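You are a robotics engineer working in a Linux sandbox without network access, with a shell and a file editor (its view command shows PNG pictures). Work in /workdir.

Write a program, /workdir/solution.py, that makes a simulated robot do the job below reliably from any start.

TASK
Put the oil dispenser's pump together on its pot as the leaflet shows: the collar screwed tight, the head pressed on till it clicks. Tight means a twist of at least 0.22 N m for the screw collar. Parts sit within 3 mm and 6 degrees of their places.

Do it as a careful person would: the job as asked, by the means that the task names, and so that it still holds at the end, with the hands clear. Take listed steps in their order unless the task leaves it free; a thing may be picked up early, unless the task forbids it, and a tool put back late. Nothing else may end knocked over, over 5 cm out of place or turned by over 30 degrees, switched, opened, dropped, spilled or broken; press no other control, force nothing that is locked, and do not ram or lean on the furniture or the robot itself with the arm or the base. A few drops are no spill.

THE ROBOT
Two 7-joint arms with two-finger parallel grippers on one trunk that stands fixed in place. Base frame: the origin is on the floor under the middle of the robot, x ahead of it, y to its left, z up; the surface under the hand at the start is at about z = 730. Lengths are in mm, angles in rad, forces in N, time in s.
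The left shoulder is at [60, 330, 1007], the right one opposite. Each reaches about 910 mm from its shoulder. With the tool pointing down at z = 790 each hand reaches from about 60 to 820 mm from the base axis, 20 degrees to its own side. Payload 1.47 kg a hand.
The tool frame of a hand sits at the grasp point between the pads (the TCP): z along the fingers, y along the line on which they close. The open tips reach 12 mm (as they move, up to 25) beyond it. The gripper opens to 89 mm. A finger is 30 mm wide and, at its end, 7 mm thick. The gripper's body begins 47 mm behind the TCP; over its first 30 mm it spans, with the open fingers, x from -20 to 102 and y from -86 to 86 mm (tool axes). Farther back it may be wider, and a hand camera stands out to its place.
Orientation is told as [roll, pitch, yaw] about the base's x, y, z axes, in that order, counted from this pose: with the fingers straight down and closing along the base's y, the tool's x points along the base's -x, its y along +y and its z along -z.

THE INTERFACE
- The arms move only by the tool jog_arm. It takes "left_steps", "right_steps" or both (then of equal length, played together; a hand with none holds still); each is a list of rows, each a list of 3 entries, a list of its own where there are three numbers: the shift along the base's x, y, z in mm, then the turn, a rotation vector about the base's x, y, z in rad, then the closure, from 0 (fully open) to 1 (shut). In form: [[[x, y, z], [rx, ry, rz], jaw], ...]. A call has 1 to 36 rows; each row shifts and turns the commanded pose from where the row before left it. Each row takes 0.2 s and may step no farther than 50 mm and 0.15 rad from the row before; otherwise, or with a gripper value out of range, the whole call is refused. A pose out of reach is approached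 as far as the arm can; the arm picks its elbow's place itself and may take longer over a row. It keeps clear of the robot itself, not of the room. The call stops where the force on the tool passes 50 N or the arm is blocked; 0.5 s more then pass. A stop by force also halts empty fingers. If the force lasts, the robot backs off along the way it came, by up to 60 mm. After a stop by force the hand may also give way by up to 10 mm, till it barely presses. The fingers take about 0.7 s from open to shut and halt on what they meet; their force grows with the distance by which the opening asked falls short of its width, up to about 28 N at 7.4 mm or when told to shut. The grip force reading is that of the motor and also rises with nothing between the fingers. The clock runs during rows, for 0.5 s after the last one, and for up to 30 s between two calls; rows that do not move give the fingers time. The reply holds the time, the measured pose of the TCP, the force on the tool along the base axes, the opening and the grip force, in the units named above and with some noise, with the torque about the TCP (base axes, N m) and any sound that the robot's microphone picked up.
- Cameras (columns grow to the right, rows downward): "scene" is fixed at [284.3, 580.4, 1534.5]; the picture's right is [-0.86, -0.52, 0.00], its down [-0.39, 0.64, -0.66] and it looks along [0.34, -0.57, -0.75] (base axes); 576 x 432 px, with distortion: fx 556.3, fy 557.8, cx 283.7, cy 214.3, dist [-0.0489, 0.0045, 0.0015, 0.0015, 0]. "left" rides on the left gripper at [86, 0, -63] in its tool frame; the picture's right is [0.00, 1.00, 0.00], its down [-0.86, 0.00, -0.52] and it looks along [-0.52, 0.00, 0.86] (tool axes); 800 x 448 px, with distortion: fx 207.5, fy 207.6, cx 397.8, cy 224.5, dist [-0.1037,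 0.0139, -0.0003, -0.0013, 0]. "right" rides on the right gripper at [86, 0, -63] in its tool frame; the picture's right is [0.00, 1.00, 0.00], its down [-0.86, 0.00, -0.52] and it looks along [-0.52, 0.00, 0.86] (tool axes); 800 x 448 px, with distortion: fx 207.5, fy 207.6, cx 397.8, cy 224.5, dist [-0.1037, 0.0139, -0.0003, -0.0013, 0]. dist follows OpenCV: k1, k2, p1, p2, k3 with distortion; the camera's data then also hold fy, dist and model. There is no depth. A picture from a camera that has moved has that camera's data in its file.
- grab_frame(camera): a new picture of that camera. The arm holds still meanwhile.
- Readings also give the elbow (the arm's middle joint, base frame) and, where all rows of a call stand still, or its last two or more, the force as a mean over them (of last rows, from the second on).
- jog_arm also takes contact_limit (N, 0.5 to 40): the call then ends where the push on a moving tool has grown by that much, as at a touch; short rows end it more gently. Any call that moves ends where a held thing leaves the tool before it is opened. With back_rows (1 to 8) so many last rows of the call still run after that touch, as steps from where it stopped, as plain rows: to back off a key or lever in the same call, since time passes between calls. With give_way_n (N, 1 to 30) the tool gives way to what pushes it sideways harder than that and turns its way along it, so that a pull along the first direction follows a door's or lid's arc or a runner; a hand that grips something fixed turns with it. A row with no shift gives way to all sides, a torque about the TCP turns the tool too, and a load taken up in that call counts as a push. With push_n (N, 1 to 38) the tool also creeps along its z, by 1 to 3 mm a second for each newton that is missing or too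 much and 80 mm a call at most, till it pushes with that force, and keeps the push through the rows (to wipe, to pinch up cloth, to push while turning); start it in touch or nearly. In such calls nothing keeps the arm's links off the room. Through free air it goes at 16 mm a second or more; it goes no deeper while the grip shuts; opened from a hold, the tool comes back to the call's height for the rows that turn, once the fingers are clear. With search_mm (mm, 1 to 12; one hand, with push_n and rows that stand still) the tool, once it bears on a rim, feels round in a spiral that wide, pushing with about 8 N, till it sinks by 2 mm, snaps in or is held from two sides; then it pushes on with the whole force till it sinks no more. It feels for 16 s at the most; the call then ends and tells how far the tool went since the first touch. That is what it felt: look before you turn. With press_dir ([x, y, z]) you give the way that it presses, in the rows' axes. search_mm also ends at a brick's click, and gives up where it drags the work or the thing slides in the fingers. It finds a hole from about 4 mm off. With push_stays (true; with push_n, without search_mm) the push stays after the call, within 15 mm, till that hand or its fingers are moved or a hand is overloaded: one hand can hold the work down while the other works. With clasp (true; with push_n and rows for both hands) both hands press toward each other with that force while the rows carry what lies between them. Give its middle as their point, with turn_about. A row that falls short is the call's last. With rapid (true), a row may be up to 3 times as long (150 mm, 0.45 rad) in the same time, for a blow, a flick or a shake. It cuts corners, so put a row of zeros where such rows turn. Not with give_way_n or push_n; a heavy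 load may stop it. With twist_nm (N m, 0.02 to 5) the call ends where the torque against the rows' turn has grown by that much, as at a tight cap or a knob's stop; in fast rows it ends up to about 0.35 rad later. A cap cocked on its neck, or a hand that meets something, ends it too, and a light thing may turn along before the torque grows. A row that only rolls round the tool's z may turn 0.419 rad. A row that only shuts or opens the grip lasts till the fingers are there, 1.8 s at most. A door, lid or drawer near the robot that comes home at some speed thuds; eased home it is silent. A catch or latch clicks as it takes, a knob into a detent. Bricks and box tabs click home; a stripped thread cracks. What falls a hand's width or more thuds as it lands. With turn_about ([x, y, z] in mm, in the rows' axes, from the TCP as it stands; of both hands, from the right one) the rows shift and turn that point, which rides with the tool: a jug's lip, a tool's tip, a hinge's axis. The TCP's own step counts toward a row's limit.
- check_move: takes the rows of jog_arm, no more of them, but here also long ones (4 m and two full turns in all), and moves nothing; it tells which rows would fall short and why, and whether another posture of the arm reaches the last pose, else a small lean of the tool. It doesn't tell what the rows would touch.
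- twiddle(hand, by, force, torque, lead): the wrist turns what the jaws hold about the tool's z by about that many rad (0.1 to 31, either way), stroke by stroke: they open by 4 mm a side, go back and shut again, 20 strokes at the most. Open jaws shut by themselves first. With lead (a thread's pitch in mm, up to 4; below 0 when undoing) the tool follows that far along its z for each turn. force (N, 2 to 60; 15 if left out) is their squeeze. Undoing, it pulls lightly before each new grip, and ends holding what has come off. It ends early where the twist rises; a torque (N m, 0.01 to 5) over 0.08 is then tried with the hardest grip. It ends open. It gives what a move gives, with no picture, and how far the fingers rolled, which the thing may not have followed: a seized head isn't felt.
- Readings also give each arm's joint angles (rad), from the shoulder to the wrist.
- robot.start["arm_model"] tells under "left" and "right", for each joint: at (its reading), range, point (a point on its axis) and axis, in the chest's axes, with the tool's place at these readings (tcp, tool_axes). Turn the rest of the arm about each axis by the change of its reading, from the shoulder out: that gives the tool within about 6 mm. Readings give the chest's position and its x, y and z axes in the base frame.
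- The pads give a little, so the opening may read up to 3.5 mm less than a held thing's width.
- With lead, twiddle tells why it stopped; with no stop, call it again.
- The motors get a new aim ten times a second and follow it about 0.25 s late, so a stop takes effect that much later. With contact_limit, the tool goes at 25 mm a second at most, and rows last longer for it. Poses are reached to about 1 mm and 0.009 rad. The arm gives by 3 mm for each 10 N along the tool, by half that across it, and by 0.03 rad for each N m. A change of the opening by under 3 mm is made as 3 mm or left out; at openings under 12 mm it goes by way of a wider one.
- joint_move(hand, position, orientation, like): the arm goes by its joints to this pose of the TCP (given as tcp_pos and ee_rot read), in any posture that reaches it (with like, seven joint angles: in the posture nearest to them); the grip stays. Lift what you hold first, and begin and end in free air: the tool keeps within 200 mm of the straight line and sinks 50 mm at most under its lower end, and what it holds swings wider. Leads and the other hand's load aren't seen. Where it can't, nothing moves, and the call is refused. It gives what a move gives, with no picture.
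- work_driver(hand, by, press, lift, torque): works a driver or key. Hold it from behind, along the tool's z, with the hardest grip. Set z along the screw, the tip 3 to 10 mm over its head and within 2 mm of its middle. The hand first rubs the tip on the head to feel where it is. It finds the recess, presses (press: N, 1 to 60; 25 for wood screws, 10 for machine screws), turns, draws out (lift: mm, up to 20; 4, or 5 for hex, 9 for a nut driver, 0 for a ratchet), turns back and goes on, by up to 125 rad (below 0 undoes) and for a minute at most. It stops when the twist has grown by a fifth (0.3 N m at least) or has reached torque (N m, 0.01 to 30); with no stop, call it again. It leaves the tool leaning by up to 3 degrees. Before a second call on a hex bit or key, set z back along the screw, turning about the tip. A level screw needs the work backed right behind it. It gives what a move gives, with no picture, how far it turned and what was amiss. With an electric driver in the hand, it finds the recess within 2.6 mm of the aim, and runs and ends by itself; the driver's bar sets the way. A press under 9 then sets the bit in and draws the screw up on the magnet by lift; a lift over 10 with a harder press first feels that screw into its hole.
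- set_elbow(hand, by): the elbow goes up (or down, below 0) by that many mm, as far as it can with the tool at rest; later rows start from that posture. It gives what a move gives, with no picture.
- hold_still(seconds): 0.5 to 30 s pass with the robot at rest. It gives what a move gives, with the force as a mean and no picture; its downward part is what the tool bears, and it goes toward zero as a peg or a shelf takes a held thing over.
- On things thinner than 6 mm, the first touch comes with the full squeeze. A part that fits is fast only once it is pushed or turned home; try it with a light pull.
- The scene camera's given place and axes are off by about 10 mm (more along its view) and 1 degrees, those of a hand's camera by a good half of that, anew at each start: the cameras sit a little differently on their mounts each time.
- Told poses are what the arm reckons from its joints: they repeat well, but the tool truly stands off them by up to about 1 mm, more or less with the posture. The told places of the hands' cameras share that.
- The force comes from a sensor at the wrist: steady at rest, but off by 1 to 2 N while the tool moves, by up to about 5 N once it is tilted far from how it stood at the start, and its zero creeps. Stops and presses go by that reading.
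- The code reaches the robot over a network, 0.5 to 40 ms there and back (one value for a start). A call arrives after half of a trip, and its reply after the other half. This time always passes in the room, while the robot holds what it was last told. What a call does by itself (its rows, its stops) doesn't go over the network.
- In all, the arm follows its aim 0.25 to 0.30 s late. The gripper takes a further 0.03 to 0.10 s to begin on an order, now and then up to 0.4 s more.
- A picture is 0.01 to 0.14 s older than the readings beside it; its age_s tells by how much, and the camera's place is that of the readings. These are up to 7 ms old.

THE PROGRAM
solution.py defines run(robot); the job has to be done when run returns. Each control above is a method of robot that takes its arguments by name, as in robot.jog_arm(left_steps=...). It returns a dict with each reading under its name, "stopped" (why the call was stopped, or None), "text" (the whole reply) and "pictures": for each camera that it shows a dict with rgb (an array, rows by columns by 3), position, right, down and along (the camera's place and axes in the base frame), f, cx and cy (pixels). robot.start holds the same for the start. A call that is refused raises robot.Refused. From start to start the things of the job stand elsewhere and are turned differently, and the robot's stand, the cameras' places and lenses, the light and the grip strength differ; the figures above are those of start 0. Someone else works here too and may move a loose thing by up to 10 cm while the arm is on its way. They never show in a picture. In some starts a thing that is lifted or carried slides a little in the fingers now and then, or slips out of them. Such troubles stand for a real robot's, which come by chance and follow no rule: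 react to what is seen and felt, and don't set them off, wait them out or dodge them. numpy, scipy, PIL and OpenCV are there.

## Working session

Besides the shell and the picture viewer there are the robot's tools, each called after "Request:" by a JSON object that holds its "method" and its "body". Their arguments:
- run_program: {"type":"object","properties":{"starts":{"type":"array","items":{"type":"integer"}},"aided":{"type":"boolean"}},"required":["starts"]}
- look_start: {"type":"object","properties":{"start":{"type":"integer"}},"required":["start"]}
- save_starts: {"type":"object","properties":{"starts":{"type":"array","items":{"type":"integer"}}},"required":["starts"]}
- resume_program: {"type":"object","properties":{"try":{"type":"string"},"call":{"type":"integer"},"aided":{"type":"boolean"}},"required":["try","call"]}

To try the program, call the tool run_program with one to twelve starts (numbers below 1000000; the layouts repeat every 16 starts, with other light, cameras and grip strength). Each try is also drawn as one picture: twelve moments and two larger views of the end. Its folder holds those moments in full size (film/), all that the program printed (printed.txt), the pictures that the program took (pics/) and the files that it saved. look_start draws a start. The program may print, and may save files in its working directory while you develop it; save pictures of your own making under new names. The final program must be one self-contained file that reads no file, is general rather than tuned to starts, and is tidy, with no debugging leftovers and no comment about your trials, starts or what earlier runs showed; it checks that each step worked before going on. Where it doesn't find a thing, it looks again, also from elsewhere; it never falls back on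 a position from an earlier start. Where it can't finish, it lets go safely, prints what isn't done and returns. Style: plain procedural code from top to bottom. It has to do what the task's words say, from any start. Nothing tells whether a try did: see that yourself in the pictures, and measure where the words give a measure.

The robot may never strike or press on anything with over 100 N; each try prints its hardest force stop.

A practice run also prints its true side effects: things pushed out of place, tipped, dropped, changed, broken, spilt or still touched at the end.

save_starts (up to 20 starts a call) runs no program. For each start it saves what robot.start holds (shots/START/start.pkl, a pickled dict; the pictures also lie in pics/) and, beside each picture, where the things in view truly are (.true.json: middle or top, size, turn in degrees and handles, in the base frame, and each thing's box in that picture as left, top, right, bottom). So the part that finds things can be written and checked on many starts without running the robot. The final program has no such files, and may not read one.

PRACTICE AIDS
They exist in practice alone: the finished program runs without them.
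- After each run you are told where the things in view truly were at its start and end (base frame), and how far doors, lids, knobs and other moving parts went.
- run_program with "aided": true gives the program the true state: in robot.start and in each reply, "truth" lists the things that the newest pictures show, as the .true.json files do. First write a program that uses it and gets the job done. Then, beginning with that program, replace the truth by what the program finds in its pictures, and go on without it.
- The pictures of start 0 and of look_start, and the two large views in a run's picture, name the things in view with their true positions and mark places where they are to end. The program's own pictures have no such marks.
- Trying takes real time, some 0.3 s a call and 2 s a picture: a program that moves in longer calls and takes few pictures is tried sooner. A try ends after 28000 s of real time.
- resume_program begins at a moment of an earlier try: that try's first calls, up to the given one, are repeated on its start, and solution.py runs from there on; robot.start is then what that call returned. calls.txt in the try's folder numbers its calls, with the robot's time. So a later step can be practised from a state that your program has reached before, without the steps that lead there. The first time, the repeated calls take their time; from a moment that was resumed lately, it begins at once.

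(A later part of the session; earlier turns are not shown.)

```bash
cd /workdir && cat main.py
```

```text
from shapes import *

# ---------------------------------------------------------------- looking

ORDER = ("seal", "barrel", "ball", "spring", "plunger", "collar", "head")
WIDTH = {"seal": 41.4, "barrel": 24.4, "ball": 14, "spring": 18, "plunger": 12, "collar": 52, "head": 30}
GRIP = {"seal": 6.5, "barrel": 101, "ball": 1.5, "spring": 39, "plunger": 52, "collar": 8, "head": 5}
MOUTH = {"seal": 108, "barrel": 112, "ball": 128, "spring": 128, "plunger": 128, "collar": 171, "head": 171}
SEAT = {"seal": 100, "barrel": 17, "ball": 32, "spring": 46, "plunger": 96, "collar": 96, "head": 160}
TOP = {"seal": 120, "barrel": 128, "ball": 128, "spring": 128, "plunger": 171, "collar": 171, "head": 190}
STAND = {"plunger": 6.0}
CRUISE = 960.0
SURVEY = ((400, 300), (530, 300), (660, 300), (660, 100), (530, 100), (400, 100))
ROUND_POT = ((0.4, 960, -70, 60), (0.4, 900, -30, -50), (1.7, 900, -30, 0), (1.7, 980, -70, 40),
             (3.1, 980, -70, -50), (3.1, 900, -30, 0), (4.6, 900, -30, 0), (4.6, 980, -70, -40))


def snap(hand):
    picture = STATE["robot"].grab_frame(camera=hand)["pictures"][hand]
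    return develop(register(picture, hand, reading(hand, "tcp_pos"), reading(hand, "opening")), held_bodies())


def held_bodies():
    if STATE["held"] is None:
        return []
    name = STATE["loose"][0]
    ring = (RADIUS[name] + 3) * unit(np.linspace(0, 2 * np.pi, 16))
    return [STATE["held"] + np.vstack([ring + height * STATE["upright"] for height in (-3, HEIGHT[name] + 3)])]


def at_height(point, height):
    return np.array([point[0], point[1], height], float)


def travel(hand, point, yaw, lean=0.0, height=CRUISE):
    """Go up to a clear height, across, and straight to point."""
    start, yaw0, lean0 = tool_pose(hand)
    legs = [(at_height(start, height), yaw0, lean0)] * int(start[2] < height - 3)
    legs += [(at_height(point, height), yaw, lean)] * int(point[2] < height - 3) + [(point, yaw, lean)]
    for leg in legs:
        if not move(hand, *leg) and STATE["reply"]["stopped"]:
            return False
    return True


def park(hand):
    point = np.array([330.0, 380.0 * SIDE[hand], 1050.0])
    if np.linalg.norm(reading(hand, "tcp_pos") - point) > 20:
        travel(hand, point, twisted(hand, point, LEAST_TWIST))


def use(hand):
    park("left" if hand == "right" else "right")


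def survey(hand):
    use(hand)
    set_jaws(hand, FULL_OPEN)
    pictures = []
    for x, y in SURVEY:
        point = np.array([x, SIDE[hand] * y, 945.0])
        travel(hand, point, twisted(hand, point, max(0.25, -SIDE[hand] * bearing(hand, point))), height=945)
        pictures.append(snap(hand))
    return pictures


def find(name, pictures):
    """The best match for a part anywhere on the table, or None."""
    spots = table_grid(6 if name == "pot" else 3).reshape(-1, 3) + (TABLE + STAND.get(name, 0)) * UP
    if name != "pot":
        spots = spots[apart(spots, STATE["places"]["pot"]) > RADIUS["pot"]]
    found = candidates(name, pictures, spots, 2)
    note("find", name, found)
    return found[0][0] if found and found[0][1] > 0.5 else None


def support_in(shape, picture, foot):
    return fit_outline(shape, [picture], foot, freedom=np.zeros(5), reaches=(2,))[2]


def calibrate(hand, pot):
    """Learn how this hand's camera sits, and the table's level, from views all round the pot; None if it fails."""
    use(hand)
    pictures, toward = [], bearing(hand, pot)
    for twist, height, outward, aside in ROUND_POT:
        point = at_height(pot + outward * unit(toward) + aside * unit(toward + np.pi / 2), height)
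        travel(hand, point, twisted(hand, point, twist), height=900)
        pictures.append(snap(hand))
    pot, _, support = fit_outline(SHAPES["pot"], pictures, pot, freedom=(20, 20, 5, 0.005, 0.005),
                                  reaches=(30, 24, 16, 12, 8, 5, 3, 2, 2), hand=hand)
    each = [support_in(SHAPES["pot"], picture, pot) for picture in pictures]
    note("calibrated", hand, pot, support, each, STATE["mount"][hand], true="pot")
    if support > 0.7 and min(each) > 0.35:
        STATE["places"]["pot"], STATE["level"][hand] = pot, pot[2]
        return pictures
    STATE["mount"][hand] = np.zeros(6)
    return None


def map_table(pictures):
    """Note where the pot and the loose parts stand, and how high everything else is."""
    places = STATE["places"]
    for name in ["pot"] + STATE["loose"]:
        foot = find(name, pictures)
        places.pop(name, None)
        if foot is not None:
            near = sorted(pictures, key=lambda picture: np.linalg.norm(viewpoint(picture)[0] - foot))[:5]
            places[name] = fit_outline(SHAPES["lid" if name == "pot" else name], near, foot, reaches=(8, 5, 3, 2))[0]
            note("mapped", name, places[name], true=name)
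        elif name == "pot":
            raise RuntimeError("the pot was not found")
    if "head" in places:
        STATE["spout"] = spout_angle(pictures, places["head"])
    STATE["heights"] = height_map(pictures)


def get_to_know_table():
    for _ in range(4):
        pictures = []
        for hand in SIDE:
            views = survey(hand)
            STATE["wood"][hand] = wood_colour(views)
            pictures += [develop(picture) for picture in views]
        pot = find("pot", pictures)
        for hand in ("right", "left"):
            if pot is not None and hand not in STATE["level"]:
                pictures += calibrate(hand, pot) or []
                pot = STATE["places"]["pot"] if hand in STATE["level"] else None
        if pot is not None:
            return map_table([develop(picture) for picture in pictures])
    raise RuntimeError("the pot was not found")


def shows(name, pictures, foot):
    found = candidates(name, pictures, foot + table_grid(2, (-2, -2), (3, 3)).reshape(-1, 3), 1)
    return bool(found) and found[0][1] > 0.4


def measure(name, pictures, foot):
    """The place of a part that is expected near foot; None if the newest picture doesn't show it there."""
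    found = candidates(name, pictures, foot + table_grid(1, (-7, -7), (8, 8)).reshape(-1, 3), 1)
    fits = [fit_outline(SHAPES[name], pictures, start, freedom=(5, 5, 0.3, 0, 0), reaches=(4, 2.5, 2))
            for start in [foot] + [spot for spot, _ in found]]
    foot, _, support = max(fits, key=lambda fit: fit[2])
    note("measure", name, foot, found, "support %.2f" % support, shows(name, pictures[-1:], foot), true=name)
    return foot if shows(name, pictures[-1:], foot) else None


# ---------------------------------------------------------------- picking up

def gripper_boxes(width):
    """The gripper as boxes that reach up without end: x from, x to, half width, lowest point (tool axes)."""
    half, tip = width / 2, tip_reach(width)
    return np.array([(-15, 15, half + 10, tip), (-17, 17, half + 28, tip - 30), (-17, 17, half + 42, tip - 45),
                     (-20, 45, 50, -47), (45, 104, 25, -45), (-45, 110, 90, -75)])


def obstacles(name):
    """Points on the sides and tops of all that stands round a part."""
    heights = STATE["heights"].copy()
    for other in STATE["places"]:
        if other != name:
            top = 88 if other == "pot" else HEIGHT[other] + STAND.get(other, 0)
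            heights = np.maximum(heights, top * footprint(other, MAP, 2))
    heights[apart(MAP, STATE["places"]["pot"]) < 30] = MOUTH[name]
    distance = apart(MAP, STATE["places"][name])
    edge = (ndimage.minimum_filter(heights, 3) < heights) & (distance < 190) & (distance > RADIUS[name])
    points = [(MAP + (heights - drop)[..., None] * UP)[edge & (heights > drop)] for drop in (0, 30, 60, 90)]
    return np.vstack(points + [STATE["places"][name] + (0, 0, -500)])


def grip_point(name, foot, axes):
    """Where the TCP holds a part: the fingers' lowest corners stay over the table and the barrel's flange."""
    slant = abs(axes[2, 0])
    rise = max(GRIP[name], (GRIP[name] if name in ("barrel", "ball") else 2) + 15 * slant)
    point = foot + rise * UP - tip_reach(WIDTH[name]) * axes[:, 2]
    return point + (7 * np.sign(axes[2, 0]) * axes[:, 0] if name == "ball" and slant > 0.05 else 0)


def clearance(points, tcp, axes, width):
    x, y, z = ((points - tcp) @ axes).T[..., None]
    low, high, half, tip = gripper_boxes(width).T
    gaps = np.stack([np.maximum(low - x, x - high), np.abs(y) - half, z - tip])
    return (np.linalg.norm(np.maximum(gaps, 0), axis=0) + np.minimum(gaps.max(0), 0)).min()


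def yaw_at_pot(hand, name, picked_yaw):
    pot = STATE["places"]["pot"]
    if name == "head" and STATE["label"] is not None:
        return nearest_yaw(hand, pot, picked_yaw + STATE["label"] - STATE["spout"])
    return twisted(hand, pot, LEAST_TWIST + 0.1)


def plan_grip(name):
    """The hand, yaw and lean that reach both the part and the pot and leave the gripper the most room."""
    foot, pot, points = STATE["places"][name], STATE["places"]["pot"], obstacles(name)
    plans = []
    for hand in [hand for hand in SIDE if SIDE[hand] * foot[1] > -170]:
        for lean in (0.0, 0.09, 0.17, 0.26):
            for twist in np.linspace(LEAST_TWIST, 2 * np.pi - LEAST_TWIST, 40):
                yaw = twisted(hand, foot, twist)
                if name == "head" and abs(np.sin(yaw - STATE["spout"])) > 0.5:
                    continue
                axes, pot_yaw = tool_axes(yaw, lean), yaw_at_pot(hand, name, yaw)
                tcp = grip_point(name, foot, axes)
                over = grip_point(name, pot + (MOUTH[name] + 10) * UP, tool_axes(pot_yaw, lean))
                span = max(stretch(hand, tcp + 60 * UP, yaw, lean), stretch(hand, over, pot_yaw, lean))
                if span > LONGEST_STRETCH:
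                    continue
                room = clearance(points, tcp, axes, WIDTH[name] + 14)
                worth = min(room, 10) + 0.2 * min(room, 25) - 25 * lean - 0.2 * twist - 0.06 * max(span - 590, 0)
                if name == "head" and STATE["label"] is not None:
                    worth -= 4 * (abs(wrap(pot_yaw - yaw - STATE["label"] + STATE["spout"])) > 0.01)
                plans.append((worth, hand, yaw, lean, room, span))
    if not plans:
        raise RuntimeError("the %s is out of reach" % name)
    note("plan", name, max(plans))
    return max(plans)[1:4]


def settle(hand, offset, target):
    """Bring the point at this offset in the tool's axes to target, going by the measured pose."""
    for _ in range(3):
        tcp, axes = tool_frame(hand)
        gap = target - tcp - axes @ offset
        if np.linalg.norm(gap * (1, 1, 0.5)) < 0.4:
            break
        shift(hand, gap)


def pick_up(name):
    """One try at taking a part from the table; gives the hand that holds it, or None."""
    if name not in STATE["places"]:
        return None
    hand, yaw, lean = plan_grip(name)
    axes = tool_axes(yaw, lean)
    foot = at_height(STATE["places"][name], STATE["level"][hand] + STAND.get(name, 0))
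    use(hand)
    set_jaws(hand, WIDTH[name] + 14)
    clear = HEIGHT[name] - GRIP[name] + 14
    travel(hand, at_height(grip_point(name, foot, axes), CRUISE), yaw, lean)
    pictures = []
    for rise in (clear + 45, clear, clear):
        pictures.append(snap(hand))
        foot = measure(name, pictures, foot)
        if foot is None:
            return None
        point = grip_point(name, foot, axes)
        if len(pictures) < 3 and not move(hand, point + rise * UP, yaw, lean, step=20, contact_limit=8):
            return None
    settle(hand, np.zeros(3), point + clear * UP)
    if not shift(hand, -clear * UP, step=3, contact_limit=4) and reading(hand, "tcp_pos")[2] > point[2] + 2:
        return None
    settle(hand, np.zeros(3), point)
    set_jaws(hand, 0)
    if not holds(hand, name):
        return None
    tcp, axes = tool_frame(hand)
    STATE["held"] = (foot - tcp) @ axes * (1, 0, 1)
    STATE["upright"] = axes[2] * (1, 0, 1)
    note("gripped", name, STATE["held"], hand=hand, held=name, look=True)
    shift(hand, 50 * UP, step=10)
    note("lifted", hand=hand, held=name, look=True)
    return hand


def holds(hand, name):
    return -4.5 < reading(hand, "opening") - WIDTH[name] < 2.5


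# ---------------------------------------------------------------- putting in

PECKS = [np.zeros(3)] + [0.8 * ring * unit(angle + ring) for ring in (1, 2)
                         for angle in np.linspace(0, 2 * np.pi, 6 * ring, endpoint=False)]


def held_foot(hand):
    tcp, axes = tool_frame(hand)
    return tcp + axes @ STATE["held"]


def depth(hand):
    """The height of the held part's foot over the table."""
    return held_foot(hand)[2] - STATE["level"][hand]


def lower(hand, height, step=1.0, limit=3.5):
    """Lower the held part's foot to this height over the table; false if it meets something on the way."""
    return shift(hand, (height - depth(hand)) * UP, step=step, contact_limit=limit)


def peck(hand, aim, start, end):
    settle(hand, STATE["held"], at_height(aim, STATE["level"][hand] + start))
    lower(hand, end)
    note("peck", "depth %.1f" % depth(hand), held_foot(hand) - at_height(STATE["places"]["pot"], held_foot(hand)[2]), hand=hand)
    return depth(hand)


def feel_in(hand, aim, start, inside, end):
    """Try round aim, from the height start down, till the foot is past the height inside; it stops at end."""
    for offset in PECKS:
        reached = peck(hand, aim + offset, start, end)
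        if reached < inside:
            return True
        start = min(start, reached + 2)
        shift(hand, (start - reached) * UP)
    return False


def feel_seat(hand, aim, mouth):
    """For a part that sinks in only a little: try round aim for the spot where it goes deeper than on the rim."""
    depths = []
    for offset in PECKS:
        depths.append(peck(hand, aim + offset, mouth + 3, mouth - 9))
        if depths[-1] < max(max(depths) - 1.1, mouth - 1.0):
            return True
        if len(depths) == 7 and max(depths) < mouth:
            return True
        shift(hand, 2.5 * UP)
    return False


def find_pot(hand, pictures):
    """Measure the pot; false if it is no longer near where it was, and then its new place is looked for."""
    pot = at_height(STATE["places"]["pot"], STATE["level"][hand])
    pot = fit_outline(SHAPES["lid"], pictures, pot, freedom=(20, 20, 0.3, 0, 0), reaches=(12, 8, 5, 3, 2))[0]
    each = [support_in(SHAPES["lid"], picture, pot) for picture in pictures]
    note("pot", pot, each, true="pot")
    if min(each) < 0.35:
        pot = find("pot", pictures[-1:])
    if pot is not None:
        STATE["places"]["pot"] = pot
    return min(each) >= 0.35


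def find_mouth(hand, name, yaw, lean):
    """Carry the part over the pot and measure the axis that it has to go down; None if the part is lost."""
    axes = tool_axes(yaw, lean)
    for wide in (45, 45, 90, 45):
        pot = at_height(STATE["places"]["pot"], STATE["level"][hand])
        over = pot + (MOUTH[name] + 20) * UP - axes @ STATE["held"]
        pictures = []
        for aside in (-wide, wide, 0):
            point = over + aside * axes[:, 1] - abs(aside) / 3 * unit(bearing(hand, pot))
            travel(hand, point, nearest_yaw(hand, point, yaw), lean, over[2] if pictures else max(CRUISE, over[2]))
            if not holds(hand, name):
                return None
            pictures.append(snap(hand))
            note("carried", hand=hand, held=name)
        if find_pot(hand, pictures):
            break
    else:
        raise RuntimeError("the pot was not found")
    aim = pot = STATE["places"]["pot"]
    if name in ("ball", "spring", "plunger"):
        aim, _, support = fit_outline(SHAPES["barrel"], pictures[:2], pot + SEAT["barrel"] * UP, freedom=(0.5, 0.5, 0.5, 0, 0))
        note("barrel", aim - pot, "support %.2f" % support)
    if name in ("collar", "head"):
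        aim, _, support = fit_outline(SHAPES["nib"], pictures[:2], pot + SEAT["plunger"] * UP, freedom=(1.5, 1.5, 0.5, 0, 0))
        note("nib", aim - pot, "support %.2f" % support)
    return aim


def let_go(hand, name):
    set_jaws(hand, WIDTH[name] + 10)
    jog(hand, [STILL] * 2)
    STATE["held"] = None
    shift(hand, max(TABLE + TOP[name] + 45 - reading(hand, "tcp_pos")[2], 25) * UP, step=10)


def press_head(hand):
    rest = reading(hand, "contact_force")[2]
    for _ in range(40):
        push = reading(hand, "contact_force")[2] - rest
        if push > 38:
            break
        jog(hand, [(-(3 if push < 25 else 1.5) * UP, np.zeros(3)), STILL, STILL])
        note("press head", "depth %.1f" % depth(hand), hand=hand)
        if "snap" in STATE["reply"]["text"] or "click" in STATE["reply"]["text"]:
            return True
    return False


def put_in(hand, name):
    _, yaw, lean = tool_pose(hand)
    aim = find_mouth(hand, name, yaw_at_pot(hand, name, yaw), lean)
    if aim is None or not holds(hand, name):
        STATE["held"] = None
        note("LOST", name, hand=hand, look=True, true=name)
        return False
    mouth, seat = MOUTH[name], SEAT[name]
    if name == "seal":
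        done = feel_seat(hand, aim, mouth)
    elif name == "barrel":
        done = feel_in(hand, aim, mouth + 3, 94, 90)
        for _ in range(4):
            if done and depth(hand) > seat + 7 and not lower(hand, seat + 6, step=2.5, limit=6):
                note("rubs", "depth %.1f" % depth(hand), hand=hand)
        if done:
            lower(hand, seat - 2)
    elif name == "ball":
        done = feel_in(hand, aim, mouth + 3, mouth + 0.5, mouth - 1)
    elif name == "spring":
        done = feel_in(hand, aim, mouth + 2.5, mouth - 4, mouth - 8)
        if done:
            lower(hand, mouth - GRIP[name] + 2, step=2, limit=5)
    elif name == "plunger":
        done = feel_in(hand, aim, mouth + 2.5, mouth - 4, mouth - 8)
        if done:
            lower(hand, seat + 5, step=2, limit=6) and lower(hand, seat - 2)
    elif name == "collar":
        settle(hand, STATE["held"], at_height(aim, STATE["level"][hand] + mouth + 4))
        lower(hand, 143, step=3)
        done = feel_in(hand, aim, 142, 124, 120) and feel_in(hand, STATE["places"]["pot"], 119, 109.5, 102)
        if done:
            jog(hand, [STILL] * 6, push_n=6)
    else:
        done = feel_seat(hand, aim, mouth) and press_head(hand)
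    note("put", name, done, "depth %.1f" % depth(hand), hand=hand, held=name, look=not done)
    if not done:
        raise RuntimeError("the %s does not go in" % name)
    let_go(hand, name)
    return True


# ---------------------------------------------------------------- finishing and checking

def nearest_hand():
    return "left" if STATE["places"]["pot"][1] > 0 else "right"


def inspect(hand, name):
    """Measure the pot and the part that was last put on it; gives the part's foot from the pot's, and the views."""
    height = TABLE + TOP[name] + 45
    for _ in range(3):
        pot, pictures = STATE["places"]["pot"], []
        if name in ("collar", "head"):
            yaws = twisted(hand, pot, np.linspace(0.6, 5.7, 6))
            views = [(pot - 80 * unit(yaw), yaw) for yaw in yaws[::1 if tool_pose(hand)[1] * SIDE[hand] < np.pi else -1]]
        else:
            yaw = twisted(hand, pot, LEAST_TWIST + 0.1)
            views = [(pot + aside * unit(yaw + np.pi / 2), yaw) for aside in (45, -45)]
        for point, yaw in views:
            travel(hand, at_height(point, height), nearest_yaw(hand, point, yaw), 0, height)
            pictures.append(snap(hand))
        if find_pot(hand, pictures):
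            break
    pot = STATE["places"]["pot"]
    foot, axes, support = fit_outline(SHAPES["nib" if name == "plunger" else name], pictures, pot + SEAT[name] * UP,
                                      freedom=(2, 2, 8, 0.03, 0.03), reaches=(14, 10, 6, 4, 2.5, 2))
    note("inspect", name, foot - pot, axes[:, 2], "support %.2f" % support, true=name)
    return foot - pot, pictures


def peer(hand, name):
    """Look straight down the barrel's bore."""
    pot, (_, yaw, _) = at_height(STATE["places"]["pot"], STATE["level"][hand]), tool_pose(hand)
    yaw = twisted(hand, pot, np.pi)
    point = at_height(pot - tool_axes(yaw, 0) @ CAMERA_PLACE, STATE["level"][hand] + 170)
    travel(hand, point, yaw, 0, point[2])
    snap(hand)
    note("peer", name, true=name)


def press_seal(hand):
    pot = STATE["places"]["pot"]
    set_jaws(hand, 26)
    touch = pot + (SEAT["seal"] + HEIGHT["seal"] + tip_reach(26)) * UP
    move(hand, touch + 9 * UP, tool_pose(hand)[1], step=20)
    settle(hand, np.zeros(3), touch + 9 * UP)
    for force in (20, 38):
        shift(hand, -24 * UP, step=1, contact_limit=force)
        note("pressed seal", reading(hand, "tcp_pos") - touch, hand=hand)
        if reading(hand, "tcp_pos")[2] < touch[2] + 0.8:
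            break
    shift(hand, 25 * UP, step=10)


def take_on_pot(hand, name, foot, yaw):
    """Close an upright hand round a part that sits on the pot."""
    set_jaws(hand, WIDTH[name] + 14)
    point = grip_point(name, foot, tool_axes(yaw, 0))
    travel(hand, at_height(point, TABLE + TOP[name] + 45), yaw, height=900)
    move(hand, point + 30 * UP, yaw, step=20)
    shift(hand, point - reading(hand, "tcp_pos"), step=3, contact_limit=5)
    settle(hand, np.zeros(3), point)
    rest = reading(hand, "ft_torque")[2]
    set_jaws(hand, 0)
    return rest


def screw_collar(hand, foot):
    take_on_pot(hand, "collar", foot, twisted(hand, foot, np.pi))
    jog(hand, [STILL] * 6, push_n=6)
    for _ in range(8):
        STATE["reply"] = STATE["robot"].twiddle(hand=hand, by=7.0, force=20, lead=3, torque=0.15)
        note("twiddled", hand=hand, look=True, true="collar")
        if "twist at the wrist rose" in STATE["reply"]["text"]:
            break
    let_go(hand, "collar")


def tighten_collar(hand, foot):
    rest = take_on_pot(hand, "collar", foot, twisted(hand, foot, np.pi))
    jog(hand, [STILL] * 5, push_n=24)
    twist = 0
    for _ in range(40):
        jog(hand, [(np.zeros(3), -0.025 * UP)] + [STILL] * 3, push_n=24)
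        twist = reading(hand, "ft_torque")[2] - rest
        note("tighten %.2f" % twist, hand=hand)
        if twist > 0.36:
            break
    let_go(hand, "collar")
    return twist > 0.3


def fit_part(name):
    for _ in range(4):
        hand = pick_up(name)
        if hand and put_in(hand, name):
            break
        for side in SIDE:
            set_jaws(side, max(reading(side, "opening"), WIDTH[name] + 14))
        map_table(survey("left") + survey("right"))
    else:
        raise RuntimeError("the %s could not be picked up" % name)
    STATE["loose"].remove(name)
    del STATE["places"][name]
    if name in ("seal", "collar", "head"):
        hand = nearest_hand()
        use(hand)
    if name in ("ball", "spring"):
        return peer(hand, name)
    if name == "collar":
        screw_collar(hand, at_height(STATE["places"]["pot"], STATE["level"][hand] + 105))
        tighten_collar(hand, at_height(STATE["places"]["pot"], STATE["level"][hand] + 96))
    offset, pictures = inspect(hand, name)
    if name == "seal":
        press_seal(hand)
        inspect(hand, name)
    if name in ("collar", "head"):
        STATE["label"] = label_angle(pictures)
        note("label", np.degrees(wrap(STATE["label"] + np.pi / 2)), true="pot")
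    if name == "head":
        note("spout", np.degrees(wrap(spout_angle(pictures, STATE["places"]["pot"] + offset) + np.pi / 2)), true="head")


def run(robot):
    STATE.update(robot=robot, reply=robot.start, closure={hand: 0.0 for hand in SIDE}, held=None, places={}, level={},
                 gaps={hand: [] for hand in SIDE}, mount={hand: np.zeros(6) for hand in SIDE},
                 wood={hand: np.full(3, 100.0) for hand in SIDE}, loose=list(ORDER), label=None)
    try:
        get_to_know_table()
        for name in ORDER:
            fit_part(name)
        print("The pump is together.")
    except RuntimeError as trouble:
        print("Not done: %s." % trouble)
    for hand in SIDE:
        park(hand)
```

```bash
cd /workdir && cat vision.py && cat shapes.py
```

```text
from motion import *

TABLE = 730.0
LAYERS = {"grey": (-1.0, 0.0, 1.0), "red": (1.0, -1.0, 0.0), "green": (-1.0, 1.0, 0.0), "dark": (-0.2, -0.2, -0.2)}


FINGER_LINES = np.array([[(15, 7.4, -4), (15, 7.4, -13), (0, 1, 0)], [(15, 3, -1.6), (15, 6, -1.6), (0, 0, 1)],
                         [(11, 0, -1.4), (-11, 0, -1.4), (0, -1, 0)], [(-15, 0.2, -6), (-15, 0.2, -30), (0, -1, 0)]])
CAMERA_PLACE = np.array([86.0, 0.0, -62.6])
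CAMERA_AXES = np.array([[0.0, -0.8557, -0.5175], [1.0, 0.0, 0.0], [0.0, -0.5175, 0.8557]])


def register(picture, hand, tcp, opening):
    """Give a picture the tool's frame at its moment, on the same footing as the tool's readings."""
    axes = np.column_stack([picture["right"], picture["down"], picture["along"]]) @ CAMERA_AXES.T
    told = picture["position"] - axes @ CAMERA_PLACE
    STATE["gaps"][hand].append(told - tcp)
    return dict(picture, hand=hand, axes=axes, tcp=told - np.mean(STATE["gaps"][hand], 0), opening=float(opening))


def viewpoint(picture, mount=None):
    mount = STATE["mount"][picture["hand"]] if mount is None else mount
    axes = picture["axes"] @ CAMERA_AXES @ Rotation.from_rotvec(mount[3:]).as_matrix()
    return picture["tcp"] + picture["axes"] @ (CAMERA_PLACE + mount[:3]), axes


def project(picture, points):
    eye, axes = viewpoint(picture)
    local = (np.asarray(points) - eye) @ axes
    depth = np.maximum(local[..., 2], 1e-3)
    x, y = local[..., 0] / depth, local[..., 1] / depth
    k1, k2, p1, p2, k3 = picture["dist"]
    r = np.minimum(x * x + y * y, 9.0)
    gain = 1 + r * (k1 + r * (k2 + r * k3))
    column = picture["cx"] + picture["f"] * (x * gain + 2 * p1 * x * y + p2 * (r + 2 * x * x))
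    row = picture["cy"] + picture["fy"] * (y * gain + p1 * (r + 2 * y * y) + 2 * p2 * x * y)
    return np.clip(np.stack([column, row], -1), -2000, 2000).astype(np.float32)


def sample(image, pixels):
    flat = pixels.reshape(-1, 2)
    grid = np.pad(flat, ((0, -len(flat) % 512 + 512), (0, 0))).reshape(-1, 512, 2)
    values = cv2.remap(image, grid, None, cv2.INTER_LINEAR, borderMode=cv2.BORDER_CONSTANT, borderValue=(0, 0, 0))
    return values.reshape((-1,) + image.shape[2:])[:len(flat)].reshape(pixels.shape[:-1] + image.shape[2:])


def table_grid(step, low=(280, -460), high=(840, 460)):
    x, y = np.meshgrid(np.arange(low[0], high[0], step), np.arange(low[1], high[1], step), indexing="ij")
    return np.stack([x, y, np.zeros_like(x)], -1).astype(float)


def room_mask(picture, margin, held=()):
    """1 where the picture shows the room, 0 on the gripper and on the held bodies (points in the tool's axes)."""
    half, tip = picture["opening"] / 2, tip_reach(picture["opening"])
    boxes = [[(-20, 30), (-48, 48), (-58, -48)]]
    for side in (-1, 1):
        boxes.append([(-15, 15), (side * half, side * (half + 9)), (tip - 32, tip - 1)])
        boxes.append([(-15, 15), (side * half, side * (half + 18)), (tip - 60, tip - 33)])
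        boxes.append([(-17, 17), (side * (half - 8), side * (half + 30)), (tip - 90, tip - 55)])
    bodies = [np.stack(np.meshgrid(*[np.linspace(*span, 5) for span in box]), -1).reshape(-1, 3) for box in boxes]
    mask = np.zeros(picture["rgb"].shape[:2], np.uint8)
    for body in bodies + list(held):
        pixels = project(picture, picture["tcp"] + body @ picture["axes"].T)
        cv2.fillConvexPoly(mask, cv2.convexHull(np.round(pixels).astype(np.int32)), 1)
    mask = cv2.dilate(mask, cv2.getStructuringElement(cv2.MORPH_ELLIPSE, (2 * margin + 1,) * 2))
    return np.pad(1.0 - mask[2:-2, 2:-2].astype(np.float32), 2)


def wood_colour(pictures):
    spots = table_grid(8, (350, -380), (750, 380)) + TABLE * UP
    colours = []
    for picture in pictures:
        pixels = project(picture, spots)
        colours.append(sample(picture["rgb"], pixels)[sample(room_mask(picture, 24), pixels) > 0.99])
    colours = np.concatenate(colours) + 1.0
    return np.median(colours / colours.mean(1, keepdims=True), 0) * np.median(colours.mean(1))


def develop(picture, held=()):
    picture["tone"] = (picture["rgb"] / STATE["wood"][picture["hand"]]).astype(np.float32)
    picture["free"] = room_mask(picture, 3 if STATE["mount"][picture["hand"]].any() else 20, held)
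    return picture


def blocked(solids, eye, points, upto):
    ray = points - eye
    a = ray[:, 0] ** 2 + ray[:, 1] ** 2 + 1e-9
    nearest = -(ray[:, :2] @ eye[:2]) / a
    miss = eye[:2] @ eye[:2] - a * nearest ** 2
    hit = np.zeros(len(points), bool)
    for radius, low, high in solids:
        half = np.sqrt(np.maximum(radius ** 2 - miss, 0) / a)
        first, last = np.sort([(low - eye[2]) / (ray[:, 2] + 1e-9), (high - eye[2]) / (ray[:, 2] + 1e-9)], 0)
        hit |= np.maximum(first, nearest - half) < np.minimum(np.minimum(last, nearest + half), upto)
    return hit


def outline(shape, eye):
    """Visible edge points of a turned part, seen from eye, in the part's own axes."""
    found = []
    facing = np.arctan2(eye[1], eye[0])
    for kind, radius, heights, layer in shape["edges"]:
        if kind == "side":
            graze = np.arccos(min(radius / np.hypot(eye[0], eye[1]), 1.0))
            z = np.linspace(*heights, int(np.clip((heights[1] - heights[0]) / 2, 2, 20)))
            angle, z = np.repeat([facing - graze, facing + graze], len(z)), np.tile(z, 2)
        else:
            angle = np.linspace(0, 2 * np.pi, int(np.clip(2.5 * radius, 24, 90)), endpoint=False)
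            z = np.full(len(angle), float(heights))
        radial = np.stack([np.cos(angle), np.sin(angle), 0 * angle], -1)
        points = radius * radial + z[:, None] * UP
        tangent = np.tile(UP, (len(z), 1)) if kind == "side" else np.cross(UP, radial)
        ray = points - eye
        if kind == "ball":
            across = np.cross(eye - heights * UP, UP)
            down = np.cross(eye - heights * UP, across)
            radial = radial[:, :2] @ [across / np.linalg.norm(across), down / np.linalg.norm(down)]
            points = heights * UP + radius * radial
            ray = points - eye
            tangent = np.cross(radial, ray)
        normal = np.cross(tangent, ray)
        normal /= np.linalg.norm(normal, axis=1, keepdims=True)
        normal *= np.sign((normal * radial).sum(1, keepdims=True))
        if kind in ("side", "rim"):
            keep = ~blocked(shape["solids"], eye, points + 0.8 * normal, np.inf)
        else:
            keep = ~blocked(shape["solids"], eye, points + 0.3 * UP, 0.98)
        found.append(np.hstack([points, normal, np.tile(LAYERS[layer], (len(z), 1))])[keep])
    found = np.vstack(found)
    return found[:, :3], found[:, 3:6], found[:, 6:]


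def find_edges(picture, points, normal, layer, reach, masked=True):
    """For each point, the plane through the camera that holds the nearby edge, and its weight."""
    eye, axes = viewpoint(picture)
    size = np.linalg.norm(points - eye, axis=1, keepdims=True) / picture["f"]
    offsets = np.arange(-reach - 2.0, reach + 2.1, 0.5)
    pixels = project(picture, points[:, None] + (size * offsets)[..., None] * normal[:, None])
    tone = sample(picture["tone"], pixels)
    slope = -ndimage.gaussian_filter1d((tone * layer[:, None]).sum(2), 1.6, 1, order=1, mode="nearest")
    slope *= 2 / (tone.mean((1, 2))[:, None] + 0.15)
    index = 4 + np.argmax((slope * (1 - 0.3 * (offsets / reach) ** 2))[:, 4:-4], 1)
    before, peak, after = [slope[np.arange(len(index)), index + k] for k in (-1, 0, 1)]
    bend = np.maximum(2 * peak - before - after, 1e-6)
    offset = offsets[index] + 0.5 * np.clip(0.5 * (after - before) / bend, -1, 1)
    weight = np.clip((peak - 0.012) / 0.05, 0, 1) * (np.abs(offset) < reach + 0.2)
    ray = points + size * offset[:, None] * normal - eye
    plane = normal - ray * ((normal * ray).sum(1) / (ray * ray).sum(1))[:, None]
    seen = sample(picture["free"], pixels).min(1) > 0.99 if masked else np.ones(len(points), bool)
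    return (plane @ axes / size)[seen], weight[seen], seen


def part_edges(picture, shape, foot, turn, reach):
    local, normal, layer = outline(shape, (viewpoint(picture)[0] - foot) @ turn)
    plane, weight, seen = find_edges(picture, foot + local @ turn.T, normal @ turn.T, layer, reach)
    return picture, local[seen], plane, weight


def finger_edges(picture, reach):
    half, tip = picture["opening"] / 2, tip_reach(picture["opening"])
    lines = FINGER_LINES + np.array([(0, half, tip), (0, half, tip), (0, 0, 0)])
    first, last, outward = np.vstack([lines, lines * (1, -1, 1)]).repeat(5, 0).transpose(1, 0, 2) @ picture["axes"].T
    points = picture["tcp"] + first + np.tile(np.linspace(0, 1, 5), 8)[:, None] * (last - first)
    normal = np.cross(last - first, points - viewpoint(picture)[0])
    normal *= np.sign((normal * outward).sum(1, keepdims=True)) / np.linalg.norm(normal, axis=1, keepdims=True)
    plane, weight, _ = find_edges(picture, points, normal, np.tile(LAYERS["dark"], (len(points), 1)), reach, False)
    return picture, points, plane, weight


def fit_outline(shape, pictures, foot, turn=np.eye(3), freedom=(20, 20, 0, 0, 0), reaches=(6, 4, 2.5, 2), hand=None):
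    """Fit place and tilt of a part to its edges; with hand, that hand's camera mount as well."""
    spread = np.array(list(freedom) + ([6, 6, 6, 0.01, 0.01, 0.01] if hand else []), float)
    guess = np.zeros(len(spread))
    start = np.asarray(foot, float)

    def unpack(values):
        values = values * spread
        return start + values[:3], Rotation.from_rotvec([*values[3:5], 0]).as_matrix() @ turn, values[5:] if hand else None

    def misfit(values):
        place, axes, mount = unpack(values)
        gaps = []
        for number, (picture, points, plane, _) in enumerate(edges):
            eye, camera = viewpoint(picture, mount)
            points = place + points @ axes.T if number < len(pictures) else points
            gaps.append((((points - eye) @ camera) * plane).sum(1))
        return np.concatenate(gaps)

    for reach in reaches:
        edges = [part_edges(picture, shape, *unpack(guess)[:2], reach) for picture in pictures]
        if hand:
            edges += [finger_edges(picture, reach) for picture in pictures]
        weight = np.concatenate([edge[3] for edge in edges])
        for _ in range(4):
            gap = misfit(guess)
            slopes = np.column_stack([(misfit(guess + 1e-3 * step) - gap) * 1e3 for step in np.eye(len(guess))])
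            trust = weight / (1 + (gap / (0.25 * reach)) ** 2)
            guess = guess - np.linalg.solve(slopes.T * trust @ slopes + np.eye(len(guess)), slopes.T * trust @ gap + guess)
        if hand:
            STATE["mount"][hand] = unpack(guess)[2]
    gap = misfit(guess)
    support = (weight * np.exp(-(gap / 1.2) ** 2)).sum() / (len(gap) + 10)
    STATE["last"] = (gap, weight, edges)
    return unpack(guess)[0], unpack(guess)[1], support
from vision import *

NEUTRAL = (0.17, -0.05)
MAP = table_grid(4, (300, -540), (920, 470)) + TABLE * UP
RADIUS = {"pot": 68, "seal": 21, "barrel": 20, "ball": 7, "spring": 9, "plunger": 9.5, "collar": 26, "head": 15}
HEIGHT = {"pot": 108, "seal": 12, "barrel": 111, "ball": 14, "spring": 50, "plunger": 75, "collar": 36, "head": 26}


def silhouette(solids, layer):
    edges = [("side", radius, (low + 1, high - 1), layer) for radius, low, high in solids if high - low > 3]
    return edges + [("rim", radius, z, layer) for radius, *ends in solids for z in set(ends)]


def turned(solids, layer, *more):
    return {"solids": solids, "edges": silhouette(solids, layer) + list(more)}


SHAPES = {
    "pot": {"solids": [(20, 90, 108)], "edges": [("ring", 66.1, 86.3, "grey"), ("ring", 15.2, 108, "dark")]},
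    "lid": {"solids": [(28, 90, 190)], "edges": [("ring", 66.1, 86.3, "grey")]},
    "nib": {"solids": [(3.7, 63, 74.5), (5.9, 0, 63)],
            "edges": [("side", 5.9, (42, 62), "grey"), ("side", 3.7, (66, 73), "grey"), ("rim", 3.7, 74.5, "grey")]},
    "seal": turned([(20.7, 8.2, 11.7)], "red"),
    "barrel": turned([(20, 99, 99), (12.2, 99, 110.6)], "grey", ("ring", 9.7, 110.6, "dark")),
    "ball": {"solids": [], "edges": [("ball", 4.9, 7.9, "grey")]},
    "spring": turned([(8.8, 3, 50.5)], "grey"),
    "plunger": {"solids": [(3.7, 63, 74.5), (5.9, 0, 63)],
                "edges": [("side", 5.9, (22, 62), "grey"), ("side", 3.7, (66, 73), "grey"), ("rim", 3.7, 74.5, "grey")]},
    "collar": turned([(25.9, 0.7, 20), (24.5, 20, 32), (16, 32, 36)], "dark", ("ring", 6.35, 36, "dark")),
    "head": turned([(14.4, 4, 24.7)], "green"),
}
HUE, SPOT, SEEN = 0, 1, 2
LOOKS = {
    "pot": (NEUTRAL, [(55, 90, 90, HUE, 1), (82, 86, 86, HUE, -1)]),
    "seal": ((-0.27, 0.33), [(17, 12, 12, HUE, 1), (27, 10, 10, HUE, -1), (2, 6, 6, HUE, -0.7)]),
    "barrel": (NEUTRAL, [(16, 99, 99, HUE, 0.5), (5, 111, 111, SPOT, 0.6), (16, 99, 99, SPOT, -0.6), (27, 99, 105, HUE, -0.3)]),
    "ball": (NEUTRAL, [(1.5, 8, 8, HUE, 1), (12, 7, 7, HUE, -1.7)]),
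    "spring": ((0.14, -0.04), [(5, 8, 46, HUE, 1.2), (16, 2, 50, HUE, -1.7)]),
    "plunger": ((0.42, -0.17), [(2, 32, 72, HUE, 1), (14, 36, 76, HUE, -1)]),
    "collar": (NEUTRAL, [(20, 8, 32, HUE, 1), (34, 2, 32, HUE, -1)]),
    "head": ((0.25, -0.35), [(10, 14, 25, HUE, 1), (22, 4, 25, HUE, -1)]),
}


def hues(picture):
    red, green, blue = cv2.GaussianBlur(picture["tone"], (0, 0), 0.8).transpose(2, 0, 1) + 0.04
    return (blue - red) / (blue + red), (red - green) / (red + green), green


def likeness(picture, hue):
    """Per pixel: how near it is to this hue, how dark beside its neighbours, and whether the room is seen."""
    cool, warm, light = hues(picture)
    match = 1.25 - 1.4 * np.hypot(cool - hue[0], warm - hue[1]) / np.hypot(*hue)
    spot = 2.5 * (1 - light / cv2.GaussianBlur(light, (0, 0), 9))
    return (np.clip(np.dstack([match, spot, picture["free"]]), 0, 1) * picture["free"][..., None]).astype(np.float32)


def probe_scores(pictures, maps, spots, probes):
    """For each spot, the weighted likeness at rings of probes round it, averaged over the views."""
    angle = np.linspace(0, 2 * np.pi, 10, endpoint=False)
    score = np.zeros(len(spots))
    for radius, low, high, layer, share in probes:
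        total, count = np.zeros(len(spots)), np.full(len(spots), 0.3)
        for picture, image in zip(pictures, maps):
            eye = viewpoint(picture)[0]
            toward = eye - spots - high * UP
            distance = np.linalg.norm(toward, axis=1)
            near = np.flatnonzero((distance < 480) & (toward[:, 2] > 0.42 * distance))
            facing = np.arctan2(toward[near, 1], toward[near, 0])[:, None] + angle
            rise = np.broadcast_to(low + (high - low) * (1 - np.cos(angle)) / 2, facing.shape)
            points = spots[near, None] + np.stack([radius * np.cos(facing), radius * np.sin(facing), rise], -1)
            values = sample(image, project(picture, points)).mean(1)
            weight = (250 / distance[near]) ** 2
            if "pot" in STATE["places"]:
                foot = STATE["places"]["pot"]
                weight *= ~blocked([(68, 0, 88)], eye - foot, spots[near] + 0.5 * (low + high) * UP - foot, 1)
            total[near] += weight * values[:, layer]
            count[near] += weight * values[:, SEEN]
        score += share * total / count
    return score


def candidates(name, pictures, spots, most=4):
    hue, probes = LOOKS[name]
    maps = [likeness(picture, hue) for picture in pictures]
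    spots = spots[probe_scores(pictures, maps, spots, probes[:1]) > 0.3 * probes[0][4]]
    score = probe_scores(pictures, maps, spots, probes)
    found = []
    while len(found) < most and len(spots):
        best = np.argmax(score)
        found.append((spots[best], score[best]))
        far = np.linalg.norm(spots - spots[best], axis=1) > 25
        spots, score = spots[far], score[far]
    return found


def mean_over_views(pictures, images, points, weights=None):
    """Mean of the images at the points over the views that see them, and how much was seen."""
    total, count = 0.0, 0.0
    for number, (picture, image) in enumerate(zip(pictures, images)):
        pixels = project(picture, points)
        weight = sample(picture["free"], pixels) * (1.0 if weights is None else weights[number])
        total, count = total + weight * sample(image.astype(np.float32), pixels), count + weight
    return total / (count + 1e-6), count


def spout_angle(pictures, foot):
    angle = np.radians(np.arange(360))
    points = foot + 20 * UP + np.arange(24, 56, 4)[:, None, None] * unit(angle)
    images = [likeness(picture, LOOKS["head"][0])[..., HUE] for picture in pictures]
    weights = [np.linalg.norm(viewpoint(picture)[0] - foot) ** -3 * 1e7 for picture in pictures]
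    green = mean_over_views(pictures, images, points, weights)[0].mean(0)
    best = np.argmax(ndimage.gaussian_filter1d(green, 3, mode="wrap"))
    near = np.arange(-9, 10)
    share = np.maximum(green[(best + near) % 360] - 0.3 * green[best], 0) + 1e-6
    return np.radians(best + near @ share / share.sum())


def label_angle(pictures):
    """Where the middle of the label's green band is on the pot's wall; None if it isn't seen."""
    degrees = np.arange(360)
    outward = unit(np.radians(degrees))
    points = STATE["places"]["pot"] + 67 * outward + np.array([52, 56, 60])[:, None, None] * UP
    toward = [viewpoint(picture)[0] - points for picture in pictures]
    weights = [np.maximum(200 * (way * outward).sum(2) / (way * way).sum(2) - 0.06, 0) ** 2 for way in toward]
    green, seen = mean_over_views(pictures, [-hues(picture)[1] for picture in pictures], points, weights)
    green, seen = green.mean(0), np.minimum(seen.min(0), 0.02)
    band = np.interp(np.abs((degrees + 180) % 360 - 180), [26, 30, 36.5, 39.5], [0.08, 0.16, 0.16, 0.0])
    gain = [(seen * (green ** 2 - (green - np.roll(band, turn)) ** 2)).sum() for turn in degrees]
    return np.radians(np.argmax(gain)) if max(gain) > 0.001 else None


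def footprint(name, grid, margin):
    foot = STATE["places"][name]
    cells = apart(grid, foot) < RADIUS[name] + margin
    if name == "head":
        for length in range(20, 70, 4):
            cells |= apart(grid, foot + length * unit(STATE["spout"])) < 4 + margin
    return cells


def height_map(pictures):
    """Top of all that is neither bare table nor a known part, carved out of the views."""
    maps = []
    for picture in pictures:
        cool, warm, light = hues(picture)
        bare = cv2.erode(np.clip((0.085 - np.hypot(cool, 1.5 * warm)) / 0.03, 0, 1), np.ones((3, 3)))
        white = (np.hypot(cool - NEUTRAL[0], warm - NEUTRAL[1]) < 0.07) & (light > 0.7)
        brown = (cool < -0.04) & (warm > 0.04) & (warm < 0.2)
        maps.append((np.dstack([bare, white, brown, picture["free"]]) * picture["free"][..., None]).astype(np.float32))

    def shares(points):
        total, pot = np.zeros((len(points), 4)), STATE["places"]["pot"]
        for picture, image in zip(pictures, maps):
            eye = viewpoint(picture)[0]
            seen = (np.linalg.norm(points - eye, axis=1) < 480) & ~blocked([(70, 0, 88)], eye - pot, points - pot, 1)
            total += sample(image, project(picture, points)) * seen[:, None]
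        return np.vstack([total[:, :3].T / (total[:, 3] + 0.01), total[:, 3] > 0.5])

    bare, white, brown, seen = shares(MAP.reshape(-1, 3) + 4 * UP).reshape((4,) + MAP.shape[:2])
    taken = (bare < 0.25) & (seen > 0)
    cells = ndimage.binary_dilation(taken, iterations=2)
    height = 10.0 * taken
    for level in np.arange(12, 130, 8):
        above = shares(MAP[cells] + level * UP)
        filled = above[0] + above[1] * (white[cells] < 0.4) < 0.25
        height[cells] = np.where(filled & (above[3] > 0), level + 6, height[cells])
    for name in STATE["places"]:
        height[footprint(name, MAP, 8 + 0.15 * HEIGHT[name])] = 0
    block = np.zeros_like(taken)
    block[taken] = shares(MAP[taken] + 25 * UP)[2] > 0.5
    block = ndimage.binary_fill_holes(ndimage.binary_closing(block & (brown > 0.4), np.ones((3, 3))))
    block = ndimage.binary_opening(block, np.ones((4, 4)))
    if "plunger" in STATE["places"]:
        block &= apart(MAP, STATE["places"]["plunger"]) < 115
    height[ndimage.binary_dilation(block, iterations=7)] = 0
    height[ndimage.binary_dilation(block)] = 27
    board = ndimage.binary_opening(ndimage.binary_fill_holes(taken & (brown < 0.4)), np.ones((9, 25)))
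    slope = 8.4 * ndimage.distance_transform_edt(board) + 8
    return np.where(ndimage.binary_dilation(board, iterations=4), slope * ndimage.binary_dilation(board), height)
```

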